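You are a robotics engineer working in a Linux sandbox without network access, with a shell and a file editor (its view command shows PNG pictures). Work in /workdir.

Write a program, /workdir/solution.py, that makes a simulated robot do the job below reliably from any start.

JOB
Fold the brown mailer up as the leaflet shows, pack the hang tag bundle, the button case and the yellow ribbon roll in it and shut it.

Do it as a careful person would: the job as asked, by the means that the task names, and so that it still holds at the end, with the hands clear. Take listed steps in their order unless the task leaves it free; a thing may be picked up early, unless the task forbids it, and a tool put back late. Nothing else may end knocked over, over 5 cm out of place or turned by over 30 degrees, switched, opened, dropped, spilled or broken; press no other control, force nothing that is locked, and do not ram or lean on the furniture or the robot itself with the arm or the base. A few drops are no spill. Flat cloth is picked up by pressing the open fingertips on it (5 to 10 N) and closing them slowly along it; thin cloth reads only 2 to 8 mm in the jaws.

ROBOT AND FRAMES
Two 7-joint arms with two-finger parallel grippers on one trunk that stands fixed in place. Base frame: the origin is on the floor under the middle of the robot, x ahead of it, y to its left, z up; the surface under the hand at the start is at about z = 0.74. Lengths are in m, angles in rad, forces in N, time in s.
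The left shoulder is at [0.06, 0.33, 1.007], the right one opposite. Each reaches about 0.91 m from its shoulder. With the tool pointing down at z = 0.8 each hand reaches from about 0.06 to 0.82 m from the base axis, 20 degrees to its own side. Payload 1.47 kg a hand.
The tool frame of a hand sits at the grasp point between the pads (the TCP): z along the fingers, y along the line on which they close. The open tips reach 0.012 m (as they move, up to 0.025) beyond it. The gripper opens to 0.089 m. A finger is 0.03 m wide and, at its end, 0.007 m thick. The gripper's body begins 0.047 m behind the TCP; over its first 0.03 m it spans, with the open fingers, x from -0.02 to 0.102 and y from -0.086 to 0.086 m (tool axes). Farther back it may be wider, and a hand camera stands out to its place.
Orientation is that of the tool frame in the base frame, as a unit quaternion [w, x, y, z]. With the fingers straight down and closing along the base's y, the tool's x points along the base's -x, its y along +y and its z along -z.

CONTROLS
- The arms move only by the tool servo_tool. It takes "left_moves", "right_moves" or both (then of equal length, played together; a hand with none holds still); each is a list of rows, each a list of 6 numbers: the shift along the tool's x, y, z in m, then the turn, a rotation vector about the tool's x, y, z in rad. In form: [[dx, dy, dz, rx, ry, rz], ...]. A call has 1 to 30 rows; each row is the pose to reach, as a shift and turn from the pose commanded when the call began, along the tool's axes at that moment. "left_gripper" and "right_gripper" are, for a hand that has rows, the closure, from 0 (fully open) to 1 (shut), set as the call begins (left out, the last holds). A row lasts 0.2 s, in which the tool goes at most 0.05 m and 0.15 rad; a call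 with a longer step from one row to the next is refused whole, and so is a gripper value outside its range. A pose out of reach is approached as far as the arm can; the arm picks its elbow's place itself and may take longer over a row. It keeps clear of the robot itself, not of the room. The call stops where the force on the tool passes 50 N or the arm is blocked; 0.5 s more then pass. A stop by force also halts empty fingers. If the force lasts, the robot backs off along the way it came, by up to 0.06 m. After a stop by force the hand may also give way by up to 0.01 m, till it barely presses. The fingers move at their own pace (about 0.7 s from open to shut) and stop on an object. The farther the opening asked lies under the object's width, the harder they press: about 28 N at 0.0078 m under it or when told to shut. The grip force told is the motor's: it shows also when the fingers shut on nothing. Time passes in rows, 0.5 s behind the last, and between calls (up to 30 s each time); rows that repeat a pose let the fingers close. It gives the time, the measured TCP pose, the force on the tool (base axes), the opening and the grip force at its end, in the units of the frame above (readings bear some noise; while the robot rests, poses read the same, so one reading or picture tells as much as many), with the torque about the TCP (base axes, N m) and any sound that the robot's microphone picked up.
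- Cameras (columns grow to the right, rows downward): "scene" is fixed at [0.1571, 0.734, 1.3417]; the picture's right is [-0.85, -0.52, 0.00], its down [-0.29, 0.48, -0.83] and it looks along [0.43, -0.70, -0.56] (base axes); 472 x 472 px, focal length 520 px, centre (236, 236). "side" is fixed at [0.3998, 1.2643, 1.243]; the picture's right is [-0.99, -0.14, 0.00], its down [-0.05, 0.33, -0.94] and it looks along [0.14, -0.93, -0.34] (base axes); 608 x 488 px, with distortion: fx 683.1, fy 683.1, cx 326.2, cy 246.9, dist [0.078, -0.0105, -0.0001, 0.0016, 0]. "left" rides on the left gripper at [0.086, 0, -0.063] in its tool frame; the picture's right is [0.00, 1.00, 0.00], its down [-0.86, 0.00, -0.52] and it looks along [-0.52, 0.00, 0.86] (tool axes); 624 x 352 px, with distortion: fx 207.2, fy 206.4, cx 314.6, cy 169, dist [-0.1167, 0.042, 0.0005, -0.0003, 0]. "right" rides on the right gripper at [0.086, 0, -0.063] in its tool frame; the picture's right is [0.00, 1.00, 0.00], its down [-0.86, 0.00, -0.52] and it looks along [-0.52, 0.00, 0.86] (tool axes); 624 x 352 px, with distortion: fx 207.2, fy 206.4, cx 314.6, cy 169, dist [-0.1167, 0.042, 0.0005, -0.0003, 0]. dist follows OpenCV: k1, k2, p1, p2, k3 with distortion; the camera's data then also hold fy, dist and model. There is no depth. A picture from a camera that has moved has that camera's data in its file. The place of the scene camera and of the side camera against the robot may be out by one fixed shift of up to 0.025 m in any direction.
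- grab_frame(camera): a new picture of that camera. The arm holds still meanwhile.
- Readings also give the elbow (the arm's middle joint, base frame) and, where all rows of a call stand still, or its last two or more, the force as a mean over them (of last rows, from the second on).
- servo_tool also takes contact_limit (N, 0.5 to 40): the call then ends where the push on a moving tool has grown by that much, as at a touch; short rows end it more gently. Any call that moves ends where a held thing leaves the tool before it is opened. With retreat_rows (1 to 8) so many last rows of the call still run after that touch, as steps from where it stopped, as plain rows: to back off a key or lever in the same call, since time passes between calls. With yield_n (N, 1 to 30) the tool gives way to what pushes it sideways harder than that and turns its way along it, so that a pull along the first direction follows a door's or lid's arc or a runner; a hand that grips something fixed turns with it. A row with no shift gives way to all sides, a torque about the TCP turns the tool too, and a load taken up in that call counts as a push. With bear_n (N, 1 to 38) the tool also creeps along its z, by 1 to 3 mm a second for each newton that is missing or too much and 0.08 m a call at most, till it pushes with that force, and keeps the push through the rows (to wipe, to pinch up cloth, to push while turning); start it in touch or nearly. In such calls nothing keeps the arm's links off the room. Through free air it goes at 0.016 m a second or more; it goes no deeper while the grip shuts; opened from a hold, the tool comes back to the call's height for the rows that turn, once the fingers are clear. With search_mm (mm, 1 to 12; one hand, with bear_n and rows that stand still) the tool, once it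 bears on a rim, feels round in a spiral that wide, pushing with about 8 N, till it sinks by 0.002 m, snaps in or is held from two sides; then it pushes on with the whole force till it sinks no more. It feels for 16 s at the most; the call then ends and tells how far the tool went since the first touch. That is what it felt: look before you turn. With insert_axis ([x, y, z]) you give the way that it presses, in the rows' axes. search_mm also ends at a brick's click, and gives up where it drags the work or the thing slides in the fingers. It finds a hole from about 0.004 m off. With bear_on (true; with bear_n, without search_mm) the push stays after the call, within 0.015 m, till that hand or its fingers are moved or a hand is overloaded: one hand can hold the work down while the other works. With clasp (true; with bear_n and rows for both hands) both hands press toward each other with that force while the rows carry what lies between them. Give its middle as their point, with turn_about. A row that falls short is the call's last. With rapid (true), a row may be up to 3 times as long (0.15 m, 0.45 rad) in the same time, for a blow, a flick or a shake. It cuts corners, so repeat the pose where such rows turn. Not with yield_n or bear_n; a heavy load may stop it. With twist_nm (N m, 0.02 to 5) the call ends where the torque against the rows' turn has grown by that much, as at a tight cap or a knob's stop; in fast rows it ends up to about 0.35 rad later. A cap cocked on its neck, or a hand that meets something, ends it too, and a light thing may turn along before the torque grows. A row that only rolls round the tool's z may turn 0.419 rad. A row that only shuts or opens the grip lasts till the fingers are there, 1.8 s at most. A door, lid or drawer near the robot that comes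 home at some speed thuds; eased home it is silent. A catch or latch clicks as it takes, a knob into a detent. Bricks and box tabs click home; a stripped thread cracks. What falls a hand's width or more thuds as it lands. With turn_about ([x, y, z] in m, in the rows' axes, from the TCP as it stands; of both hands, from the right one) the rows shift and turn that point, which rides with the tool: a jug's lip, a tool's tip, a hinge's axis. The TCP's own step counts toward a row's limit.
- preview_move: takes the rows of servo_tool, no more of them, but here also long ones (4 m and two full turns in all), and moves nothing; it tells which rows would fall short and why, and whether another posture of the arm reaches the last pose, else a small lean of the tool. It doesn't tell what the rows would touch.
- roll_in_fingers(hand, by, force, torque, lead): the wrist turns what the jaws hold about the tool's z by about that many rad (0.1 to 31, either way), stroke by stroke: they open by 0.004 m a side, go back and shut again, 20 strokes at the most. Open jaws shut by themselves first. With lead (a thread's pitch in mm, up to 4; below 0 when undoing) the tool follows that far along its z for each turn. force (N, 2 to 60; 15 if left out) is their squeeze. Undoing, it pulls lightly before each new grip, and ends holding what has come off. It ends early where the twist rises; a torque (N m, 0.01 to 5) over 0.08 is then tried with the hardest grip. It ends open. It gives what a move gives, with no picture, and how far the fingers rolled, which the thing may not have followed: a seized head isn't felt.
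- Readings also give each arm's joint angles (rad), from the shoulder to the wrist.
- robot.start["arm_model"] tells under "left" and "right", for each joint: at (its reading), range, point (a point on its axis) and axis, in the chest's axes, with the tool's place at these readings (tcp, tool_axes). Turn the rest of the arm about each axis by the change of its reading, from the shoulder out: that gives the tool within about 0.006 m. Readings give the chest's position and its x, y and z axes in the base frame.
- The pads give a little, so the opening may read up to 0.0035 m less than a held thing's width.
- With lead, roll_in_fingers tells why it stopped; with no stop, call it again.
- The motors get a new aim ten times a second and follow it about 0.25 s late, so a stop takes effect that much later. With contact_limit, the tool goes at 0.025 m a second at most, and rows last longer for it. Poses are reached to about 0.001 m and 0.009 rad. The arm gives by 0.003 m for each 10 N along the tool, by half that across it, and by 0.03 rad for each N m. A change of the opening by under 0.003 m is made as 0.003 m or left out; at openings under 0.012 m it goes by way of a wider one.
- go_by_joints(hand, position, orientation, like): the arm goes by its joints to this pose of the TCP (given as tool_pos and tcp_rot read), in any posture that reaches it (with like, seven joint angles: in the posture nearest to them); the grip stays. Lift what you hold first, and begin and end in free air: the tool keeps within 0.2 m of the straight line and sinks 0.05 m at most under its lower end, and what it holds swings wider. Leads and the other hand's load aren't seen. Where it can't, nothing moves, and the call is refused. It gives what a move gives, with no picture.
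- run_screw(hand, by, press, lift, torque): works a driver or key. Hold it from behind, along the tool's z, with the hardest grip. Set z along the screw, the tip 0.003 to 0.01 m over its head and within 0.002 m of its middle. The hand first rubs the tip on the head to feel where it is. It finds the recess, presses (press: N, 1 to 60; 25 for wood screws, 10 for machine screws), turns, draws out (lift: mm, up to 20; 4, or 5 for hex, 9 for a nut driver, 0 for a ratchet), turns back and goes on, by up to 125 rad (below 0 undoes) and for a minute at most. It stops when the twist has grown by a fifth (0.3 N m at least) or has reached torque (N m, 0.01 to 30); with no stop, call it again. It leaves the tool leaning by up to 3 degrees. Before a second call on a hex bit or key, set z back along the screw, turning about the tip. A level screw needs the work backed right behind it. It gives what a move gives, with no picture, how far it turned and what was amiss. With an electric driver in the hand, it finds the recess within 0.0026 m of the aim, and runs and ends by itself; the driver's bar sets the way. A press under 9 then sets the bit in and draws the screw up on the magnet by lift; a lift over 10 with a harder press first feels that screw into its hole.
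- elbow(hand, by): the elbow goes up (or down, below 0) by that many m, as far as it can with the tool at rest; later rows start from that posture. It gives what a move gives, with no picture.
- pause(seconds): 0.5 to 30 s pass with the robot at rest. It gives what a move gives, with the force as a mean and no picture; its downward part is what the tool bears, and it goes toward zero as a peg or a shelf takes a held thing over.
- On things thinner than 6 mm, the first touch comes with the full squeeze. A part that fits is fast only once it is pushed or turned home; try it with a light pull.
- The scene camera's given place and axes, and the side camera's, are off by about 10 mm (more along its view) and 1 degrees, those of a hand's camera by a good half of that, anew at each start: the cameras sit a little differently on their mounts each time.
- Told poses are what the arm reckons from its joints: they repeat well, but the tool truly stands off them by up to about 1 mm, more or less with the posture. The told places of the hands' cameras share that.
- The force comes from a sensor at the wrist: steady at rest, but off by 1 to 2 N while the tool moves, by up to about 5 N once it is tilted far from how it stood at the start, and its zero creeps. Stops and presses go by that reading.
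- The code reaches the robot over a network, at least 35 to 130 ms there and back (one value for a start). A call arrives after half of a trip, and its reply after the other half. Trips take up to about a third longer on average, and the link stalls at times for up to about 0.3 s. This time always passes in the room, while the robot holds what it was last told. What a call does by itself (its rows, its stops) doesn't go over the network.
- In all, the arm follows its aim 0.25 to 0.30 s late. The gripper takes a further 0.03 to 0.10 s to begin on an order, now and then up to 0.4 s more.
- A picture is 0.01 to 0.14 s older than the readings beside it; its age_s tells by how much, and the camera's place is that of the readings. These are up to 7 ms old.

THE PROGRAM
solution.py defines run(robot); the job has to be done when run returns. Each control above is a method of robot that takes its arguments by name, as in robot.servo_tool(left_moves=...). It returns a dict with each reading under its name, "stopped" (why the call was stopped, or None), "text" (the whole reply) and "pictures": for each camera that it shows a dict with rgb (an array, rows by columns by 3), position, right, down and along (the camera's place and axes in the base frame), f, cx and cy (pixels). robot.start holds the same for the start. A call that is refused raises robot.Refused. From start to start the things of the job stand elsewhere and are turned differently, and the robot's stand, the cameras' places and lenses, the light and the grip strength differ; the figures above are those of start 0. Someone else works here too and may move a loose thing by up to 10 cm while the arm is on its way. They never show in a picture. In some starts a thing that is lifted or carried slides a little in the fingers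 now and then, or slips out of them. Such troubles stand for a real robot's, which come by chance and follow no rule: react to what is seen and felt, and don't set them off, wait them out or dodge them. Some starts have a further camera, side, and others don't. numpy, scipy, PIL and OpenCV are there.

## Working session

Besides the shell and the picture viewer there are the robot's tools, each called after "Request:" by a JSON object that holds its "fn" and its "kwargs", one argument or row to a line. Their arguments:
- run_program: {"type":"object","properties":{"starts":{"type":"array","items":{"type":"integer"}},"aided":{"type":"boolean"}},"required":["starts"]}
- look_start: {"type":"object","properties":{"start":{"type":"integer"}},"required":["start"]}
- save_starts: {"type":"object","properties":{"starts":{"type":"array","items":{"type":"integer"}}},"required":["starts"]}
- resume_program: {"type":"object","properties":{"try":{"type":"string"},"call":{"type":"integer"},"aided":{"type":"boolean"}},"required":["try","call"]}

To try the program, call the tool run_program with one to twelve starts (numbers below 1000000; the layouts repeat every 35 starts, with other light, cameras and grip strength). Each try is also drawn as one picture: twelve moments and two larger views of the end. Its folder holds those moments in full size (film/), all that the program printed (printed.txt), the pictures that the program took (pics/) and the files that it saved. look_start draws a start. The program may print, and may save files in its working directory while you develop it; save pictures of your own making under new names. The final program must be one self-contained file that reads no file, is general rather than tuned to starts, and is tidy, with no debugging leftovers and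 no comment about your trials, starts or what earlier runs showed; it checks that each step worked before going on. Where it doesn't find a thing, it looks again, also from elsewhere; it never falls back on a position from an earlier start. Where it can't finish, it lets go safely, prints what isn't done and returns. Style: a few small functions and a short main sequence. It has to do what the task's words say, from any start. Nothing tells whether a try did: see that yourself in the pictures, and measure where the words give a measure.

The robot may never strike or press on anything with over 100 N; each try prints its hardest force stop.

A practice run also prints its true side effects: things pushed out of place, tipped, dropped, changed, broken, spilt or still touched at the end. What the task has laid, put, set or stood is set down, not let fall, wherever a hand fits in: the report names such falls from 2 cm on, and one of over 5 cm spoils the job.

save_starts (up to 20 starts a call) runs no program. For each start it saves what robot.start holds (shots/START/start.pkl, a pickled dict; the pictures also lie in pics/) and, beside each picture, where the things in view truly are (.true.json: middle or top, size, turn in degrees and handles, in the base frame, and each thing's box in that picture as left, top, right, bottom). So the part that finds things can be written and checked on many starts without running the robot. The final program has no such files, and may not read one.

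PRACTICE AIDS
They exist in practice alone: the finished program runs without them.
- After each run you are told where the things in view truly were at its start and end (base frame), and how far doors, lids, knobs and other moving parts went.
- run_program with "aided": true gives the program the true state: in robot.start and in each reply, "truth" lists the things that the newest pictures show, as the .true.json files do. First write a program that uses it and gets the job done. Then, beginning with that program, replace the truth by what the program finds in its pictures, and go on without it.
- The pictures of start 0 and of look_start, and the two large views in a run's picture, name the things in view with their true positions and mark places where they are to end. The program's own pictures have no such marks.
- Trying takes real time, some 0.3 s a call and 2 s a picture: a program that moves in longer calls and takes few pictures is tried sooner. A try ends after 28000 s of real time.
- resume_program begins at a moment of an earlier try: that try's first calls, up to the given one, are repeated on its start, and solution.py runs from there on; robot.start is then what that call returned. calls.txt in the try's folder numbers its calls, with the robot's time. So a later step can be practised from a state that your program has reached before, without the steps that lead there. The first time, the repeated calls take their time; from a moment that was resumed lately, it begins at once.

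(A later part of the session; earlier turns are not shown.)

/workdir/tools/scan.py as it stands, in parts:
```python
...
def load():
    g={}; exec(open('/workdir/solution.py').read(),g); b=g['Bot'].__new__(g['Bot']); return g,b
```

Request:
{"fn": "run_program", "kwargs": {
  "starts": [33,6,26],
  "aided": true
}}

```text
start 33: the program ran to its end; ended at 506 s after 234 calls; force stops 0; side effects: none; picture: runs/050_start33/film.png
truly, at the start (base frame, m): brown mailer middle [0.428, -0.004, 0.741], turned -92.0 degrees; hang tag bundle middle [0.49, -0.325, 0.748], turned -37.0 degrees; brown mailer inside top [0.432, -0.005, 0.743], turned -92.0 degrees; button case middle [0.498, 0.416, 0.748], turned 152.0 degrees; yellow ribbon roll middle [0.59, -0.217, 0.748], turned -40.0 degrees; brown mailer left wall top middle [0.434, 0.155, 0.741], turned to 0.0 degrees (shut 90.0, open 0.0); brown mailer left outer wall middle [0.433, 0.12, 0.741], turned to -0.0 degrees (shut 90.0, open 0.0); brown mailer left inner wall middle [0.435, 0.19, 0.741], turned to 0.0 degrees (shut 90.0, open 0.0); brown mailer left back ear middle [0.521, 0.108, 0.741], turned to 0.0 degrees (shut 90.0, open 0.0); brown mailer left front ear middle [0.343, 0.115, 0.741], turned to -0.0 degrees (shut 90.0, open 0.0); brown mailer right inner wall middle [0.42, -0.198, 0.741], turned to 0.0 degrees (shut 90.0, open 0.0); brown mailer right wall top middle [0.421, -0.164, 0.741], turned to 0.0 degrees (shut 90.0, open 0.0); brown mailer back wall middle [0.518, -0.008, 0.741], turned to -0.0 degrees (shut 90.0, open 0.0); brown mailer right outer wall middle [0.423, -0.129, 0.741], turned to -0.0 degrees (shut 90.0, open 0.0); brown mailer front wall middle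 [0.337, -0.001, 0.741], turned to 0.0 degrees (shut 90.0, open 0.0); brown mailer left lid wing middle [0.612, 0.094, 0.741], turned to 0.0 degrees (shut 90.0, open 0.0)
truly, at the end (base frame, m): brown mailer middle [0.498, 0.026, 0.741], turned -89.0 degrees; hang tag bundle middle [0.511, -0.398, 0.748], turned -37.0 degrees; brown mailer inside top [0.502, 0.026, 0.743], turned -89.0 degrees; button case middle [0.504, 0.446, 0.748], turned 153.0 degrees; yellow ribbon roll middle [0.645, -0.395, 0.748], turned -40.0 degrees; brown mailer tuck flap middle [0.531, 0.026, 0.945], turned to 1.2 degrees (shut 90.0, open 0.0); brown mailer left lid wing middle [0.545, 0.132, 0.862], turned to -0.9 degrees (shut 90.0, open 0.0); brown mailer right lid wing middle [0.548, -0.079, 0.862], turned to 0.1 degrees (shut 90.0, open 0.0); brown mailer lid middle [0.546, 0.027, 0.861], turned to 9.1 degrees (shut 90.0, open 0.0); brown mailer right wall top middle [0.499, -0.064, 0.805], turned to 81.2 degrees (shut 90.0, open 0.0); brown mailer right inner wall middle [0.499, -0.061, 0.775], turned to 98.1 degrees (shut 90.0, open 0.0); brown mailer right outer wall middle [0.499, -0.068, 0.773], turned to 89.6 degrees (shut 90.0, open 0.0); brown mailer right front ear middle [0.465, -0.065, 0.773], turned to 89.5 degrees (shut 90.0, open 0.0); brown mailer right back ear middle [0.531, -0.064, 0.771], turned to 89.5 degrees (shut 90.0, open 0.0); brown mailer left back ear middle [0.529, 0.118, 0.771], turned to 86.8 degrees (shut 90.0, open 0.0); brown mailer left front ear middle [0.462, 0.118, 0.773], turned to 85.0 degrees (shut 90.0, open 0.0)
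truly, parts that move: brown mailer left wall top turns from 90 (shut) to 0 (open) degrees: 0 at the start, -0.4 to 1.6 on the way, 1.1 at the end; brown mailer left outer wall turns from 90 (shut) to 0 (open) degrees: -0 at the start, -0.4 to 4.6 on the way, 0 at the end; brown mailer left inner wall turns from 90 (shut) to 0 (open) degrees: 0 at the start, 0 to 1.3 on the way, 1.3 at the end; brown mailer left back ear turns from 90 (shut) to 0 (open) degrees: 0 at the start, -1.2 to 149 on the way, 86.8 at the end; brown mailer left front ear turns from 90 (shut) to 0 (open) degrees: -0 at the start, -19.5 to 145.9 on the way, 85 at the end; brown mailer right inner wall turns from 90 (shut) to 0 (open) degrees: 0 at the start, 0 to 109.3 on the way, 98.1 at the end; brown mailer right wall top turns from 90 (shut) to 0 (open) degrees: 0 at the start, -0.5 to 99 on the way, 81.2 at the end; brown mailer back wall turns from 90 (shut) to 0 (open) degrees: -0 at the start, -0.7 to 91.5 on the way, 90.7 at the end
  survey (427,-5,268) err[-0.9 -1.5]-0.0 
  edge 314.59830814124626 [ -6.2  -4.  -12.    0.1   0.6  -0.1] [ 4.   1.3 -5.8 -0.   0.1 -0. ] but[493.1 412.2]153 han[ 488.3 -323.4]143 yel[ 589.1 -217. ]0
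  look (427,-6,268) o0.98 err[-1.1 -1.5]-0.1 
  look (388,52,-66) o0.98 err[-0.  -0.2]-0.0 
  look (393,52,-66) o0.98 err[-0.4 -1. ]0.1 F48/49
  look (392,45,-71) o0.98 err[-0.9 -0.7]-0.2 B43/43
  look (394,45,-71) o0.98 err[-0.8 -0.6]-0.3 eRF0/-8 eLF-1/-8 F84/85
  look (394,46,-71) o0.95 err[-0.6 -0.2]-0.3 tuck8/2 lid0/10 B85/80
  look (490,25,-90) o0.95 err[-0.5 -1.4]0.3 
  look (492,24,-89) o0.97 err[-0.7 -1.5]-0.2 eRB90/87 eRF87/86
  look (495,25,-90) o0.96 err[-0.4 -1.1]0.1 eLB89/88 eLF89/86
  #231 TROUBLE a move was cut short: out of reach
Gave up: a move was cut short: out of reach. Not done: roll the right wall in; roll the left wall in; pack the things; fold the tuck flap; fold the wings in; shut the lid.
  #234 TROUBLE a move was cut short: out of reach

start 6: the program ran to its end; ended at 115 s after 62 calls; force stops 0; side effects: none; picture: runs/050_start6/film.png
truly, at the start (base frame, m): brown mailer middle [0.547, 0.14, 0.741], turned 163.0 degrees; hang tag bundle middle [0.343, -0.192, 0.748], turned -73.0 degrees; brown mailer inside top [0.546, 0.136, 0.743], turned 163.0 degrees; button case middle [0.548, 0.436, 0.748], turned -148.0 degrees; yellow ribbon roll middle [0.562, -0.33, 0.748], turned 95.0 degrees; brown mailer tuck flap middle [0.469, -0.113, 0.741], turned to -0.0 degrees (shut 90.0, open 0.0); brown mailer lid middle [0.494, -0.031, 0.741], turned to -0.0 degrees (shut 90.0, open 0.0); brown mailer right lid wing middle [0.393, -0.001, 0.741], turned to 0.0 degrees (shut 90.0, open 0.0); brown mailer left lid wing middle [0.594, -0.063, 0.741], turned to 0.0 degrees (shut 90.0, open 0.0); brown mailer right inner wall middle [0.362, 0.197, 0.741], turned to 0.0 degrees (shut 90.0, open 0.0); brown mailer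 right wall top middle [0.395, 0.187, 0.741], turned to 0.0 degrees (shut 90.0, open 0.0); brown mailer right front ear middle [0.463, 0.26, 0.741], turned to -0.0 degrees (shut 90.0, open 0.0); brown mailer right outer wall middle [0.428, 0.177, 0.741], turned to -0.0 degrees (shut 90.0, open 0.0); brown mailer back wall middle [0.52, 0.053, 0.741], turned to -0.0 degrees (shut 90.0, open 0.0); brown mailer right back ear middle [0.41, 0.089, 0.741], turned to 0.0 degrees (shut 90.0, open 0.0); brown mailer left back ear middle [0.632, 0.02, 0.741], turned to 0.0 degrees (shut 90.0, open 0.0)
truly, at the end (base frame, m): brown mailer middle [0.547, 0.14, 0.741], turned 163.0 degrees; hang tag bundle middle [0.358, -0.399, 0.748], turned -72.0 degrees; brown mailer inside top [0.546, 0.136, 0.743], turned 163.0 degrees; button case middle [0.548, 0.436, 0.748], turned -148.0 degrees; yellow ribbon roll middle [0.497, -0.395, 0.748], turned 95.0 degrees; brown mailer front wall middle [0.574, 0.226, 0.741], turned to 0.0 degrees (shut 90.0, open 0.0); brown mailer lid middle [0.494, -0.031, 0.741], turned to -0.0 degrees (shut 90.0, open 0.0); brown mailer left lid wing middle [0.594, -0.063, 0.741], turned to 0.0 degrees (shut 90.0, open 0.0); brown mailer right front ear middle [0.463, 0.26, 0.741], turned to -0.0 degrees (shut 90.0, open 0.0); brown mailer back wall middle [0.52, 0.053, 0.741], turned to -0.0 degrees (shut 90.0, open 0.0); brown mailer left back ear middle [0.632, 0.02, 0.741], turned to 0.0 degrees (shut 90.0, open 0.0); brown mailer tuck flap middle [0.469, -0.113, 0.741], turned to -0.0 degrees (shut 90.0, open 0.0); brown mailer right outer wall middle [0.428, 0.177, 0.741], turned to -0.0 degrees (shut 90.0, open 0.0); brown mailer left front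 ear middle [0.685, 0.191, 0.741], turned to -0.0 degrees (shut 90.0, open 0.0); brown mailer right lid wing middle [0.393, -0.001, 0.741], turned to 0.0 degrees (shut 90.0, open 0.0); brown mailer right wall top middle [0.395, 0.187, 0.741], turned to 0.0 degrees (shut 90.0, open 0.0)
truly, parts that move: brown mailer tuck flap turns from 90 (shut) to 0 (open) degrees: -0 at the start, -0 to -0 on the way, -0 at the end; brown mailer lid turns from 90 (shut) to 0 (open) degrees: -0 at the start, -0 to -0 on the way, -0 at the end; brown mailer right lid wing turns from 90 (shut) to 0 (open) degrees: 0 at the start, 0 to 0 on the way, 0 at the end; brown mailer left lid wing turns from 90 (shut) to 0 (open) degrees: 0 at the start, 0 to 0 on the way, 0 at the end; brown mailer right inner wall turns from 90 (shut) to 0 (open) degrees: 0 at the start, 0 to 0 on the way, 0 at the end; brown mailer right wall top turns from 90 (shut) to 0 (open) degrees: 0 at the start, 0 to 0 on the way, 0 at the end; brown mailer right front ear turns from 90 (shut) to 0 (open) degrees: -0 at the start, -0 to -0 on the way, -0 at the end; brown mailer right outer wall turns from 90 (shut) to 0 (open) degrees: -0 at the start, -0 to -0 on the way, -0 at the end
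  survey (547,140,163) err[ 0.2 -0.3]-0.3 
  edge 265.7349911945159 [ -0.9   1.3 -12.8  -0.1   0.5  -0.3] [ 0.6 -5.  -4.  -0.3 -0.1 -0.4] but[543.1 432.8]33 han[ 341.7 -187.1]107 yel[ 559.2 -329.1]152
  look (547,140,163) o0.98 err[-0.  -0.2]-0.3 
  #50 TROUBLE a move was cut short: out of reach
  look (547,140,163) o0.98 err[-0.2 -0.1]-0.2 F-2/0
Gave up: a move was cut short: out of reach. Not done: crease the front wall; crease the back wall; stand the front wall up; stand the back wall up; fold the right ears in; fold the left ears in; roll the right wall in; roll the left wall in; pack the things; fold the tuck flap; fold the wings in; shut the lid.

start 26: the program ran to its end; ended at 13 s after 9 calls; force stops 0; side effects: none; picture: runs/050_start26/film.png
truly, at the start (base frame, m): brown mailer middle [0.595, 0.131, 0.741], turned -81.0 degrees; hang tag bundle middle [0.807, -0.036, 0.748], turned 131.0 degrees; brown mailer inside top [0.599, 0.132, 0.743], turned -81.0 degrees; button case middle [0.539, 0.463, 0.748], turned -161.0 degrees; yellow ribbon roll middle [0.586, -0.235, 0.748], turned -123.0 degrees; brown mailer right front ear middle [0.526, 0.002, 0.741], turned to -0.0 degrees (shut 90.0, open 0.0); brown mailer right inner wall middle [0.626, -0.06, 0.741], turned to 0.0 degrees (shut 90.0, open 0.0); brown mailer right wall top middle [0.621, -0.027, 0.741], turned to 0.0 degrees (shut 90.0, open 0.0); brown mailer right outer wall middle [0.615, 0.008, 0.741], turned to -0.0 degrees (shut 90.0, open 0.0); brown mailer front wall middle [0.506, 0.117, 0.741], turned to 0.0 degrees (shut 90.0, open 0.0); brown mailer left front ear middle [0.489, 0.232, 0.741], turned to -0.0 degrees (shut 90.0, open 0.0);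 brown mailer left inner wall middle [0.564, 0.323, 0.741], turned to 0.0 degrees (shut 90.0, open 0.0); brown mailer left wall top middle [0.57, 0.289, 0.741], turned to 0.0 degrees (shut 90.0, open 0.0); brown mailer left outer wall middle [0.575, 0.255, 0.741], turned to -0.0 degrees (shut 90.0, open 0.0); brown mailer right back ear middle [0.702, 0.031, 0.741], turned to 0.0 degrees (shut 90.0, open 0.0); brown mailer left back ear middle [0.665, 0.26, 0.741], turned to 0.0 degrees (shut 90.0, open 0.0)
truly, at the end (base frame, m): brown mailer middle [0.595, 0.131, 0.741], turned -81.0 degrees; hang tag bundle middle [0.807, -0.036, 0.748], turned 131.0 degrees; brown mailer inside top [0.599, 0.132, 0.743], turned -81.0 degrees; button case middle [0.539, 0.463, 0.748], turned -161.0 degrees; yellow ribbon roll middle [0.586, -0.235, 0.748], turned -123.0 degrees; brown mailer left front ear middle [0.489, 0.232, 0.741], turned to -0.0 degrees (shut 90.0, open 0.0); brown mailer front wall middle [0.506, 0.117, 0.741], turned to 0.0 degrees (shut 90.0, open 0.0); brown mailer left outer wall middle [0.575, 0.255, 0.741], turned to -0.0 degrees (shut 90.0, open 0.0); brown mailer right front ear middle [0.526, 0.002, 0.741], turned to -0.0 degrees (shut 90.0, open 0.0); brown mailer left wall top middle [0.57, 0.289, 0.741], turned to 0.0 degrees (shut 90.0, open 0.0); brown mailer left inner wall middle [0.564, 0.323, 0.741], turned to 0.0 degrees (shut 90.0, open 0.0); brown mailer right inner wall middle [0.626, -0.06, 0.741], turned to 0.0 degrees (shut 90.0, open 0.0); brown mailer right wall top middle [0.621, -0.027, 0.741], turned to 0.0 degrees (shut 90.0, open 0.0); brown mailer right outer wall middle [0.615, 0.008, 0.741], turned to -0.0 degrees (shut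 90.0, open 0.0); brown mailer left back ear middle [0.665, 0.26, 0.741], turned to 0.0 degrees (shut 90.0, open 0.0); brown mailer back wall middle [0.685, 0.146, 0.741], turned to -0.0 degrees (shut 90.0, open 0.0)
truly, parts that move: brown mailer right front ear turns from 90 (shut) to 0 (open) degrees: -0 at the start, -0 to -0 on the way, -0 at the end; brown mailer right inner wall turns from 90 (shut) to 0 (open) degrees: 0 at the start, 0 to 0 on the way, 0 at the end; brown mailer right wall top turns from 90 (shut) to 0 (open) degrees: 0 at the start, 0 to 0 on the way, 0 at the end; brown mailer right outer wall turns from 90 (shut) to 0 (open) degrees: -0 at the start, -0 to -0 on the way, -0 at the end; brown mailer front wall turns from 90 (shut) to 0 (open) degrees: 0 at the start, 0 to 0 on the way, 0 at the end; brown mailer left front ear turns from 90 (shut) to 0 (open) degrees: -0 at the start, -0 to -0 on the way, -0 at the end; brown mailer left inner wall turns from 90 (shut) to 0 (open) degrees: 0 at the start, 0 to 0 on the way, 0 at the end; brown mailer left wall top turns from 90 (shut) to 0 (open) degrees: 0 at the start, 0 to 0 on the way, 0 at the end
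  #5 TROUBLE a move was cut short: out of reach
  edge 414.72923051476533 [0. 0. 0. 0. 0. 0.] [0. 0. 0. 0. 0. 0.]
Gave up: a move was cut short: out of reach. Not done: make room; crease the front wall; crease the back wall; stand the front wall up; stand the back wall up; fold the right ears in; fold the left ears in; roll the right wall in; roll the left wall in; pack the things; fold the tuck flap; fold the wings in; shut the lid.
  #9 TROUBLE a move was cut short: out of reach
```

```bash
cd /workdir; for d in runs/05[0-2]*; do echo $d; stat -c '%y %n' $d/solution.py $d/log.txt $d/film | cut -c12-19,36-; grep "^==\|^end" $d/log.txt; done
```

```text
runs/050_start26
15:32:24 runs/050_start26/solution.py
15:32:46 runs/050_start26/log.txt
15:32:55 runs/050_start26/film
== 0 make room after call 0 clock 0.0 real 0
end real 20
runs/050_start33
15:32:23 runs/050_start33/solution.py
15:47:41 runs/050_start33/log.txt
15:48:14 runs/050_start33/film
== 0 make room after call 0 clock 0.0 real 0
== 1 crease the front wall after call 58 clock 97.2 real 135
== 2 crease the back wall after call 87 clock 158.6 real 243
== 3 stand the front wall up after call 106 clock 201.8 real 326
== 4 stand the back wall up after call 123 clock 246.8 real 407
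== 5 fold the right ears in after call 141 clock 294.9 real 503
== 6 fold the left ears in after call 176 clock 371.8 real 647
== 7 roll the right wall in after call 200 clock 431.1 real 763
end real 916
runs/050_start6
15:32:21 runs/050_start6/solution.py
15:34:59 runs/050_start6/log.txt
15:35:18 runs/050_start6/film
== 0 make room after call 0 clock 0.0 real 0
== 1 crease the front wall after call 48 clock 89.6 real 123
end real 155
```

```bash
cd /workdir; tail -8 runs/050_start26/log.txt | cut -c1-420; echo; grep -B3 -A3 '   !' runs/050_start6/log.txt | grep -v "as was asked" | tail -9 | cut -c1-420; echo; sed -n '/^== 7/,$p' runs/050_start33/log.txt | cut -c1-420
```

```text
  edge 414.72923051476533 [0. 0. 0. 0. 0. 0.] [0. 0. 0. 0. 0. 0.]
#6 let_go:232 Jl[-2.1 -1.7  0.4  1.9  1.3  2.7  3.1] m[595 131]y-81t0 
#7 let_go:232 Jl[-2.1 -1.7  0.4  1.9  1.3  2.7  3.1] m[595 131]y-81t0 
#8 withdraw:225 Jl[-2.1 -1.7  0.4  1.9  1.3  2.7  3.1] m[595 131]y-81t0 
   ! servo_tool None left hand out of reach, approached as far as the arm can: row 1 (row 1: the arm would meet the robot's body; short by 0.002 m and 0.122 rad)
  #9 TROUBLE a move was cut short: out of reach
#9 withdraw:226 Jl[-2.1 -1.7  0.4  1.9  1.3  2.7  3.1] m[595 131]y-81t0 
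end real 20

#33 set_down:608 r[ 25 567   5]F[ 0.1  0.  -0.3]w47 m[0 0]y-0t0  @[ 358 -399    8]y-72t0
#34 set_down:610 r[ 25 567   8]F[0.1 0.  0.1]w61 m[0 0]y-0t0  @[ 358 -399    8]y-72t0
#35 park:636 r[ 25 568 107]F[-0.3 -0.3 -0.5]w61 m[0 0]y-0t0  @[ 358 -399    8]y-72t0
  look (547,140,163) o0.98 err[-0.  -0.2]-0.3 
== 1 crease the front wall after call 48 clock 89.6 real 123
   ! servo_tool None left hand out of reach, approached as far as the arm can: row 7 (row 7: the arm is stretched; short by 0.009 m and 0.122 rad)
  #50 TROUBLE a move was cut short: out of reach
#50 drag_to_edge:752 l[-150  -86  248]F[0.4 0.1 0.3]w0 r[159  85 245]F[-0.3  0.  -0.1]w0 m[0 0]y-0t0 
#51 let_go:232 l[-150  -86  247]F[0.5 0.3 0. ]w16 r[159  85 244]F[-0.4 -0.2  0. ]w16 m[0 0]y-0t0 

== 7 roll the right wall in after call 200 clock 431.1 real 763
#202 raise_side:936 l[-81 -59  97]F[-0.4 -0.1 -0.4]w39 r[268 -16  75]F[ 0.8  0.7 -0.2]w0 m[0 0]y-0t0 B74 F82
#203 raise_side:937 l[-52 -58  34]F[-0.3 -0.2 -0.1]w39 r[258 -16  27]F[ 0.8  0.8 -0.3]w0 m[0 0]y0t0 B74 F82
#204 pinch_card:781 l[-52 -58  33]F[-0.3  0.  -0.1]w3 r[258 -16  28]F[ 0.8  0.9 -0.1]w0 m[-1  1]y-0t0 B73 F90
#205 raise_side:939 l[-56 -59  62]F[ 0.1  0.2 -0.3]w3 r[258 -16  28]F[ 0.8  0.8 -0.2]w0 m[ 0 -1]y-0t12 B73 F81 Lo5
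#206 raise_side:941 l[-56 -59  61]F[ 0.   0.  -0.2]w3 r[211 -16  28]F[ 0.9  0.7 -0.1]w0 m[ 0 -1]y-0t12 B73 F81 Lo5
#207 raise_side:942 l[-51 -59  34]F[-0.6  0.2  0.6]w3 r[207 -16  46]F[ 0.9  0.3 -1.3]w0 m[-1  1]y0t0 B73 F89 Ri7 Ro21 Rt8
#208 raise_side:943 l[-52 -59  34]F[-0.8 -0.3 -0.4]w3 r[108 -16 101]F[ 1.3  1.  -0.2]w0 m[-2  0]y-0t0 F90 eRF89 Ri4 Ro84 Rt5
#209 raise_side:944 l[-52 -59  34]F[-1.1 -0.2 -0.6]w3 r[125 -17  79]F[1.6 1.  0.3]w47 m[-2  0]y-0t0 F90 Ri4 Ro83 Rt4
#210 raise_side:945 l[-53 -59  34]F[-3.2 -0.3 -1.2]w3 r[ 81 -15  71]F[3.5 0.4 2.8]w48 m[-3  1]y0t0 F90 eRB101 eRF90 Ri13 Ro90 Rt64
#211 roll_side:977 l[-52 -58  33]F[-0.2 -0.1 -0.4]w30 r[ 81 -15  71]F[ 3.1 -0.1  2.8]w48 m[-4  1]y0t0 F90 eRB101 eRF90 Ri12 Ro90 Rt64
#212 roll_side:978 l[-82 -60  96]F[-0.6 -0.5 -0.5]w30 r[ 80 -16  71]F[ 3.2 -0.8  3.1]w48 m[-6  1]y-0t0 F90 eRB101 eRF90 Ri12 Ro90 Rt64
#214 roll_side:979 l[-48 157 175]F[-0.2  0.  -0.2]w0 r[ 80 -16  70]F[ 1.6 -0.2  2. ]w47 m[-11   2]y-0t0 B73 F90 eRB101 eRF90 Ri10 Ro90 Rt64
#215 roll_side:980 l[-48  48 200]F[-0.1  0.1 -0.2]w0 r[ 80 -16  70]F[ 1.  -0.3  2. ]w47 m[-11   1]y-0t0 B90 F87 eRB90 eRF90 Ri9 Ro90 Rt67
#216 tuck_in_side:951 l[-48  48 200]F[-0.1  0.3 -0.5]w0 r[72 -9 33]F[-0.3 -1.2  0.9]w47 Jr[ 3.  -1.2 -1.8  2.   1.3 -1.3 -1.2] m[-10   1]y1t0 B91 eRB90 eRF90 Ri44 Ro90 Rt99
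#217 tuck_in_side:953 l[-48  48 199]F[-0.1  0.  -0.5]w0 r[ 77 -10  27]F[ 0.6 -0.8  0.7]w38 Jr[ 3.  -1.2 -1.8  2.1  1.3 -1.3 -1.2] m[0 0]y2t0 B91 eRB90 eRF90 Ri48 Ro90 Rt99
#218 tuck_in_side:953 l[-48  48 199]F[-0.1  0.  -0.6]w0 r[81 -9 22]F[ 1.1 -0.6 -0.2]w30 Jr[ 3.  -1.2 -1.8  2.1  1.3 -1.3 -1.2] m[1 0]y2t0 B91 eRB90 eRF90 Ri58 Ro90 Rt99
#219 tuck_in_side:953 l[-48  48 200]F[-0.2  0.2 -0.5]w0 r[83 -9 22]F[ 0.4 -0.2  2.6]w26 Jr[ 3.  -1.2 -1.8  2.1  1.3 -1.3 -1.2] m[-1  0]y2t0 B91 eRB90 eRF89 Ri65 Ro89 Rt97
#220 tuck_in_side:953 l[-48  48 200]F[-0.2  0.  -0.5]w0 r[ 85 -10  22]F[-0.3 -0.9  4.3]w21 Jr[ 3.  -1.2 -1.8  2.1  1.3 -1.3 -1.2] m[-1  0]y2t0 B91 eRB90 eRF89 Ri85 Ro89 Rt82
#221 tuck_in_side:953 l[-48  48 200]F[-0.2  0.2 -0.4]w0 r[90 -9 25]F[ 1.  -1.4 -1.3]w14 Jr[ 3.  -1.2 -1.8  2.1  1.3 -1.3 -1.2] m[1 1]y2t1 B91 eRB90 eRF90 Ri104 Ro90 Rt71
#222 tuck_in_side:954 l[-48  48 200]F[-0.1  0.3 -0.2]w0 r[90 -9 25]F[ 1.1 -1.1 -2.1]w10 Jr[ 3.  -1.2 -1.8  2.1  1.3 -1.3 -1.2] m[0 3]y-0t1 B91 eRB90 eRF90 Ri109 Ro90 Rt71
#223 tuck_in_side:955 l[-48  48 200]F[-0.1  0.1 -0.6]w0 r[89 -9 22]F[ 2.9 -1.2 11.7]w10 Jr[ 3.  -1.2 -1.8  2.1  1.3 -1.3 -1.2] m[-1  3]y-0t0 B91 eRB90 eRF90 Ri109 Ro90 Rt72
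#224 tuck_in_side:956 l[-48  48 200]F[-0.1  0.2 -0.4]w0 r[90 -9 22]F[ 1.  -1.  -1.1]w24 Jr[ 3.  -1.2 -1.8  2.1  1.3 -1.3 -1.2] m[0 3]y1t0 B91 eRB90 eRF90 Ri102 Ro90 Rt77
#225 roll_side:984 l[-199  127  188]F[-0.5  0.2 -1. ]w0 r[90 -9 22]F[ 1.  -1.1 -1. ]w24 Jr[ 3.  -1.2 -1.8  2.1  1.3 -1.3 -1.2] m[0 3]y1t0 B91 eRB90 eRF90 Ri102 Ro90 Rt77
#226 press_side_home:963 l[-200  127  188]F[-0.  -0.3 -0.5]w0 r[ 91 -40  95]F[ 1.  -0.6 -1.2]w24 Jr[ 2.9 -1.  -1.7  2.2  1.5 -1.4 -1.2] m[0 3]y1t0 B91 eRB90 eRF90 Ri102 Ro90 Rt77
#227 press_side_home:964 l[-200  127  188]F[-0.1  0.1 -0.6]w0 r[88  9 77]F[ 0.8 -0.9 -1. ]w0 Jr[ 3.  -1.1 -1.8  1.9  1.5 -1.3 -1.4] m[-1  3]y1t0 B91 eRB90 eRF90 Ri102 Ro90 Rt77
   heard click, click
#228 press_side_home:965 l[-200  127  188]F[-0.2  0.  -0.5]w0 r[87  9 72]F[ 2.8 -2.4 17.1]w0 Jr[ 3.  -1.1 -1.8  1.9  1.5 -1.3 -1.4] m[-1  3]y1t0 B91 F88 eRB90 eRF90 Ri98 Ro90 Rt81
#229 press_side_home:966 l[-200  127  188]F[-0.1 -0.2 -0.6]w0 r[ 99 -50 106]F[ 0.9 -0.7 -1. ]w0 m[0 3]y1t0 B91 F88 eRB90 eRF90 Ri98 Ro90 Rt81
   ! servo_tool None right hand out of reach, approached as far as the arm can: row 15 (row 15: joint 1, 6 at its end (1 is at the shoulder); short by 0.006 m and 0.07 rad)
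  #231 TROUBLE a move was cut short: out of reach
#231 withdraw:226 Jr[ 3.1 -0.7 -1.8  1.2  2.3 -1.7 -1. ] m[0 3]y1t0 eRB90 eRF90 Ri98 Ro90 Rt81
#232 let_go:232 Jr[ 3.1 -0.7 -1.8  1.2  2.3 -1.7 -1. ] m[0 3]y1t0 eRB90 eRF90 Ri98 Ro90 Rt81
#233 withdraw:225 Jr[ 3.1 -0.7 -1.8  1.2  2.3 -1.7 -1. ] m[0 3]y1t0 eRB90 eRF90 Ri98 Ro90 Rt81
   ! servo_tool None right hand out of reach, approached as far as the arm can: row 1 (row 1: joint 1, 6 at its end (1 is at the shoulder); short by 0.005 m and 0.052 rad)
  #234 TROUBLE a move was cut short: out of reach
#234 withdraw:226 Jr[ 3.1 -0.7 -1.8  1.1  2.3 -1.7 -1. ] m[0 3]y1t0 eRB90 eRF90 Ri98 Ro90 Rt81
end real 916
```

```bash
cd /workdir && cat tools/kin.py; grep -h -i "joints\|  J" runs/03[4-9]*/printed.txt runs/04[0-7]*/printed.txt | cut -c1-160 | head -30; python3 - <<'E'
import pickle,numpy as np
np.set_printoptions(precision=2,suppress=True,linewidth=200)
for i in range(35):
    s=pickle.load(open(f'shots/{i}/start.pkl','rb'))
    print(i,np.array(s['left_joint angles']),np.array(s['right_joint angles']),np.array(s['left_tool_pos']),np.array(s['right_tool_pos']))
print([j['range'] for j in s['arm_model']['left']['joints']])
E
```

```text
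import numpy as np,pickle
from scipy.spatial.transform import Rotation as Rot
def rodr(a,t):
    K=np.array([[0,-a[2],a[1]],[a[2],0,-a[0]],[-a[1],a[0],0]]); return np.eye(3)+np.sin(t)*K+(1-np.cos(t))*K@K
def rlog(R):
    v=np.array([R[2,1]-R[1,2],R[0,2]-R[2,0],R[1,0]-R[0,1]])/2; s=np.linalg.norm(v); a=np.arctan2(s,(np.trace(R)-1)/2)
    return v*a/s if s>1e-6 else (v if a<1 else Rot.from_matrix(R).as_rotvec())
class Arm:
    def __init__(a,m):
        a.q0=np.array(m['at']); a.P=np.array(m['point'])+(0,0,1.007); a.A=np.array(m['axis']); a.A/=np.linalg.norm(a.A,axis=1)[:,None]
        a.p=np.array(m['tcp'])+(0,0,1.007); a.R=Rot.from_matrix(np.array(m['tool_axes']).T).as_matrix(); a.lim=np.array(m['range'])
    def fk(a,q):
        R=np.eye(3); t=np.zeros(3); P=[];A=[]
        for i in range(7):
            P.append(R@a.P[i]+t); A.append(R@a.A[i]); Q=rodr(a.A[i],q[i]-a.q0[i]); t=t+R@(a.P[i]-Q@a.P[i]); R=R@Q
        p=R@a.p+t; P=np.array(P); A=np.array(A)
        return p,R@a.R,np.vstack([np.cross(A,p-P).T,A.T]),P
    def ik(a,q,p,R,null=None,W=np.ones(7),it=12,lam=1e-4):
        q=q.copy()
        for i in range(it):
            x,Q,J,_=a.fk(q); e=np.r_[p-x,rlog(R@Q.T)]
            if np.abs(e).max()<2e-5 and i>0: break
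            Ji=W[:,None]*J.T@np.linalg.inv(J*W@J.T+lam*np.eye(6)*(0.1)); d=Ji@e
            if null is not None and i==0: d+=(np.eye(7)-Ji@J)@null(q)
            q=np.clip(q+d*min(1,0.3/np.abs(d).max()),a.lim[:,0],a.lim[:,1])
        return q,np.abs(e).max()
def swivel(a,q,s):
    P=a.fk(q)[3]; S=P[0]; u=P[5]-S; u/=np.linalg.norm(u); up=np.array([0,0,1.])-u*u[2]; up/=np.linalg.norm(up)
    e=P[3]-S; return np.degrees(np.arctan2(s*e@np.cross(u,up),e@up))
def at_swivel(a,q,p,R,s,sw):
    q,_=a.ik(q,p,R,it=60)
    for i in range(60):
        d=sw-swivel(a,q,s)
        if abs(d)<1: break
        nv=np.linalg.svd(a.fk(q)[2])[2][-1]; g=(swivel(a,q+0.01*nv,s)-swivel(a,q,s))/0.01
        q,_=a.ik(q+nv*np.clip(d/g,-0.2,0.2),p,R)
    return q
  J [0.62, 0.4, -0.84, 2.66, 2.0, 1.25, -1.6] [0.15, 0.17, 0.32, 2.4, 1.02, 0.55, 1.14] elbow z [1.26, 1.29]
  J [0.17, 0.26, -0.21, 2.0, 1.03, 1.2, -2.16] [0.32, 0.52, 0.17, 1.19, 0.13, 1.4, 0.44] elbow z [1.28, 1.24]
  J [0.23, 0.35, -0.14, 2.02, 1.13, 1.05, -2.2] [0.4, 0.18, 0.18, 2.17, -0.02, 0.38, 0.61] elbow z [1.26, 1.29]
  J [0.03, 0.14, -0.18, 2.1, -0.09, 1.05, -0.58] [0.13, -0.37, 0.0, 2.37, 0.0, 1.13, 0.14] elbow z [1.29, 1.3]
  J [0.45, 0.48, 0.21, 2.03, -0.4, 0.53, -2.16] [0.13, -0.37, 0.0, 2.37, 0.0, 1.13, 0.14] elbow z [1.24, 1.3]
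  J [0.17, -0.18, 0.19, 2.44, -0.19, 0.86, -1.62] [0.38, -0.09, -0.21, 2.43, -0.23, 0.69, -2.16] elbow z [1.3, 1.3]
  J [0.17, -0.18, 0.19, 2.44, -0.19, 0.86, -1.62] [0.66, 0.44, 0.01, 2.03, -0.21, 0.54, -2.31] elbow z [1.3, 1.25]
  J [0.17, -0.18, 0.19, 2.44, -0.19, 0.86, -1.62] [0.34, 0.26, -0.09, 2.01, -0.14, 0.76, -2.27] elbow z [1.3, 1.28]
  J [0.17, -0.18, 0.19, 2.43, -0.19, 0.86, -1.62] [0.58, 0.35, 0.06, 2.04, -0.19, 0.54, -2.33] elbow z [1.3, 1.26]
  J [0.17, -0.18, 0.19, 2.44, -0.19, 0.86, -1.62] [0.56, 0.35, 0.09, 2.04, -0.17, 0.53, -2.35] elbow z [1.3, 1.26]
  J [0.13, -0.36, 0.0, 2.37, 0.0, 1.14, 0.14] [0.2, 0.26, -0.1, 2.1, 1.43, 1.25, 0.71] elbow z [1.3, 1.28]
  J [0.64, 1.52, -1.94, 1.42, 2.4, 2.32, -1.87] [0.47, 1.56, -2.03, 1.17, 2.63, 2.33, -1.78] elbow z [1.04, 1.03]
  J [0.78, 1.62, -1.81, 1.4, 2.45, 2.12, -1.81] [0.67, 1.63, -1.86, 1.2, 2.53, 2.13, -1.8] elbow z [1.0, 1.0]
  J [1.41, 0.81, -1.02, 1.96, 0.39, 0.15, 0.57] [1.6, 1.73, -1.69, 1.85, 1.82, 0.95, -0.17] elbow z [1.19, 0.97]
  J [0.65, 0.44, -0.11, 2.04, -2.06, 0.69, 2.58] [1.8, 1.8, -1.44, 1.98, 2.24, 0.42, -0.4] elbow z [1.25, 0.94]
  J [1.08, 1.18, -1.82, 1.95, 1.7, 2.2, -2.32] [1.07, 1.24, -1.84, 1.96, 1.76, 2.26, -2.29] elbow z [1.13, 1.12]
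  J [1.23, 1.28, -1.63, 1.99, 1.89, 2.02, -2.21] [1.23, 1.34, -1.66, 2.0, 1.95, 2.07, -2.18] elbow z [1.1, 1.08]
  J [1.66, 0.45, -1.02, 2.11, 2.6, -0.16, -1.95] [2.1, 1.6, -1.62, 2.42, 1.99, 0.97, -0.64] elbow z [1.26, 1.0]
  J [1.86, -1.54, -1.27, 1.98, -0.87, 1.27, -0.88] [1.86, -1.54, -1.27, 1.98, -0.87, 1.27, -0.88] elbow z [1.03, 1.03]
  J [2.03, -1.6, -1.52, 2.06, -1.09, 0.98, -0.78] [2.04, -1.59, -1.52, 2.06, -1.1, 0.97, -0.77] elbow z [1.0, 1.0]
  J [2.34, -1.21, -1.48, 2.44, -2.11, 1.49, 1.8] [2.35, -1.2, -1.48, 2.43, -2.1, 1.49, 1.8] elbow z [1.11, 1.12]
  J [2.41, -1.11, -1.64, 2.6, -2.44, 1.63, 2.09] [2.42, -1.1, -1.64, 2.59, -2.43, 1.63, 2.1] elbow z [1.13, 1.14]
  J [2.55, -1.06, -1.8, 2.65, -2.61, 1.79, 2.26] [2.56, -1.04, -1.8, 2.64, -2.6, 1.78, 2.27] elbow z [1.14, 1.14]
  J [0.32, 0.6, 0.17, 1.4, 0.22, 1.16, 0.35] [-0.28, -0.36, 1.04, 2.52, -1.18, 0.21, 0.32] elbow z [1.22, 1.29]
  J [0.32, 0.6, 0.16, 1.4, 0.22, 1.16, 0.35] [-0.2, -0.31, 0.97, 2.51, -1.26, 0.26, 0.37] elbow z [1.22, 1.3]
  J [2.55, -1.05, -1.8, 2.65, -2.61, 1.79, 2.26] [0.3, 0.31, 0.39, 1.8, -0.13, 1.06, 2.3] elbow z [1.14, 1.27]
  J [0.23, 0.73, 0.19, 1.62, 0.58, 0.87, -0.07] [0.3, 0.31, 0.38, 1.81, -0.13, 1.05, 2.31] elbow z [1.19, 1.27]
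0 [ 0.66 -0.37 -0.28  2.2  -0.1   1.3  -2.71] [ 1.46 -0.32 -0.87  2.01 -0.25  1.35 -2.47] [0.41 0.21 1.03] [ 0.44 -0.14  1.05]
1 [ 0.66 -0.38 -0.27  2.15 -0.1   1.35 -2.71] [ 0.7  -0.13 -0.18  1.96 -0.02  1.31 -2.62] [0.41 0.21 1.05] [ 0.45 -0.12  1.04]
2 [ 0.66 -0.36 -0.28  2.23 -0.1   1.25 -2.71] [ 0.97 -0.18 -0.45  1.99 -0.08  1.32 -2.6 ] [0.42 0.21 1.02] [ 0.44 -0.13  1.05]
3 [ 1.21 -0.55 -0.88  2.1  -0.42  1.43 -2.67] [ 0.87 -0.29 -0.2   2.06 -0.06  1.36 -2.46] [0.45 0.29 1.05] [ 0.38 -0.1   1.06]
4 [ 0.59 -0.55 -0.29  2.24 -0.15  1.43 -2.78] [ 0.9  -0.15 -0.41  2.16 -0.07  1.13 -2.62] [0.38 0.26 1.06] [ 0.44 -0.14  0.98]
5 [ 1.84 -0.57 -1.33  2.05 -0.57  1.29 -2.41] [ 0.63 -0.1  -0.23  2.12 -0.03  1.12 -2.72] [0.49 0.21 0.98] [ 0.47 -0.16  0.98]
6 [ 1.41 -0.82 -0.81  2.23 -0.56  1.55 -2.34] [ 0.64 -0.12 -0.13  2.07 -0.02  1.19 -2.63] [0.39 0.25 1.05] [ 0.45 -0.12  1.  ]
7 [ 0.98 -0.18 -0.46  1.99 -0.08  1.32 -2.59] [ 1.39 -0.26 -1.08  2.12 -0.25  1.16 -2.72] [0.44 0.13 1.05] [ 0.49 -0.23  0.98]
8 [ 0.67 -0.36 -0.28  2.18 -0.1   1.31 -2.71] [ 0.96 -0.18 -0.45  2.   -0.08  1.31 -2.6 ] [0.42 0.2  1.04] [ 0.44 -0.13  1.04]
9 [ 0.69 -0.23 -0.24  2.17 -0.06  1.19 -2.67] [ 1.44 -0.43 -0.87  2.11 -0.33  1.33 -2.44] [0.43 0.16 1.  ] [ 0.43 -0.17  1.03]
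10 [ 1.78 -0.67 -1.41  1.89 -0.67  1.42 -2.61] [ 1.71 -0.51 -1.23  2.07 -0.5   1.29 -2.47] [0.54 0.32 1.  ] [ 0.48 -0.21  0.99]
11 [ 0.96 -0.18 -0.44  1.98 -0.08  1.33 -2.6 ] [ 1.39 -0.61 -0.78  2.06 -0.41  1.54 -2.42] [0.44 0.13 1.05] [ 0.41 -0.22  1.08]
12 [ 0.69 -0.22 -0.24  2.15 -0.05  1.2  -2.67] [ 1.38 -0.59 -0.83  2.22 -0.44  1.37 -2.41] [0.44 0.16 1.  ] [ 0.41 -0.21  1.02]
13 [ 0.47 -0.05  0.07  2.06  0.    1.12 -2.61] [ 1.35 -0.66 -0.75  2.09 -0.43  1.56 -2.42] [0.45 0.1  0.98] [ 0.4  -0.23  1.08]
14 [ 0.7  -0.24 -0.24  2.06 -0.06  1.32 -2.67] [-1.43  0.56  1.75  1.97 -0.57  1.33 -2.64] [0.43 0.16 1.05] [ 0.52 -0.3   0.99]
15 [ 0.92 -0.54 -0.74  2.28 -0.37  1.3  -2.78] [ 0.45 -0.04  0.1   1.99  0.01  1.2  -2.6 ] [0.43 0.32 1.01] [ 0.45 -0.09  1.  ]
16 [ 0.56 -0.11 -0.04  1.94 -0.01  1.31 -2.62] [ 1.21 -0.41 -0.98  2.07 -0.35  1.32 -2.79] [0.45 0.11 1.04] [ 0.48 -0.31  1.03]
17 [-1.01 -0.3   0.6   2.08  0.17  1.31  2.67] [ 0.53  0.15  0.18  1.58 -0.03  1.41 -2.43] [0.45 0.46 1.04] [0.46 0.   1.06]
18 [ 0.7  -0.17 -0.22  2.11 -0.04  1.2  -2.64] [ 1.14 -0.41 -0.89  2.05 -0.32  1.36 -2.78] [0.44 0.14 1.01] [ 0.47 -0.3   1.04]
19 [ 0.7  -0.23 -0.24  2.02 -0.05  1.35 -2.66] [ 1.42 -0.49 -0.87  2.18 -0.38  1.31 -2.43] [0.44 0.16 1.06] [ 0.42 -0.18  1.01]
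20 [-0.11  0.31  0.64  1.67 -0.2   1.22 -2.56] [ 1.11 -0.53 -0.83  2.14 -0.39  1.4  -2.71] [0.56 0.09 0.98] [ 0.44 -0.3   1.04]
21 [ 0.62 -0.45 -0.27  2.13 -0.12  1.45 -2.75] [ 1.5  -0.39 -0.9   2.03 -0.31  1.37 -2.44] [0.4  0.24 1.08] [ 0.44 -0.16  1.05]
22 [ 1.22 -0.57 -0.88  2.12 -0.43  1.42 -2.65] [-0.91  0.72  1.59  1.82 -0.73  1.4  -2.3 ] [0.44 0.29 1.04] [ 0.54 -0.17  0.98]
23 [ 1.22 -0.57 -0.89  2.27 -0.45  1.29 -2.59] [ 0.48 -0.06  0.07  1.87  0.    1.33 -2.59] [0.43 0.27 0.99] [ 0.45 -0.09  1.05]
24 [ 1.82 -0.52 -1.31  2.01 -0.52  1.31 -2.45] [ 1.43 -0.54 -0.85  2.14 -0.4   1.4  -2.41] [0.49 0.2  1.  ] [ 0.42 -0.19  1.04]
25 [ 0.7  -0.2  -0.01  2.   -0.    1.35 -2.46] [ 1.25 -0.83 -0.69  2.2  -0.49  1.63 -2.43] [0.39 0.07 1.06] [ 0.37 -0.28  1.08]
26 [-1.06 -0.6   0.84  2.1   0.43  1.48  2.79] [ 0.47 -0.01  0.1   1.96  0.    1.19 -2.57] [0.44 0.31 1.06] [ 0.46 -0.08  1.  ]
27 [ 0.69 -0.26 -0.25  2.1  -0.07  1.29 -2.67] [ 1.43 -0.46 -0.89  2.19 -0.37  1.28 -2.43] [0.43 0.17 1.04] [ 0.43 -0.18  1.01]
28 [ 0.55 -0.1  -0.05  2.08 -0.01  1.17 -2.63] [ 1.04 -0.62 -0.76  2.12 -0.41  1.5  -2.73] [0.45 0.12 0.99] [ 0.42 -0.33  1.07]
29 [ 1.45 -0.66 -0.86  2.19 -0.48  1.44 -2.37] [ 0.65 -0.21  0.03  2.    0.01  1.35 -2.47] [0.41 0.21 1.04] [ 0.39 -0.07  1.06]
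30 [ 0.7  -0.22 -0.02  2.   -0.01  1.36 -2.47] [-0.99 -0.45  0.75  2.24  0.32  1.25  2.75] [0.38 0.07 1.06] [ 0.44 -0.37  1.  ]
31 [ 0.92 -0.44 -0.48  2.08 -0.2   1.46 -2.64] [-1.11  0.57  1.57  1.84 -0.58  1.34 -2.52] [0.41 0.22 1.08] [ 0.55 -0.24  0.99]
32 [ 0.51 -0.03  0.06  1.86  0.    1.31 -2.57] [-1.07 -0.28  0.85  2.07  0.22  1.27  2.84] [0.46 0.07 1.04] [ 0.48 -0.38  1.02]
33 [ 0.69 -0.19 -0.23  2.15 -0.05  1.18 -2.66] [ 1.34 -0.67 -0.8   2.22 -0.47  1.44 -2.41] [0.44 0.15 1.  ] [ 0.4  -0.23  1.04]
34 [ 1.43 -0.79 -0.8   2.17 -0.54  1.57 -2.35] [ 0.1   0.15  0.41  1.72 -0.06  1.28 -2.62] [0.39 0.24 1.06] [ 0.52 -0.09  1.02]Traceback (most recent call last):
  File "<stdin>", line 6, in <module>
KeyError: 'joints'
```

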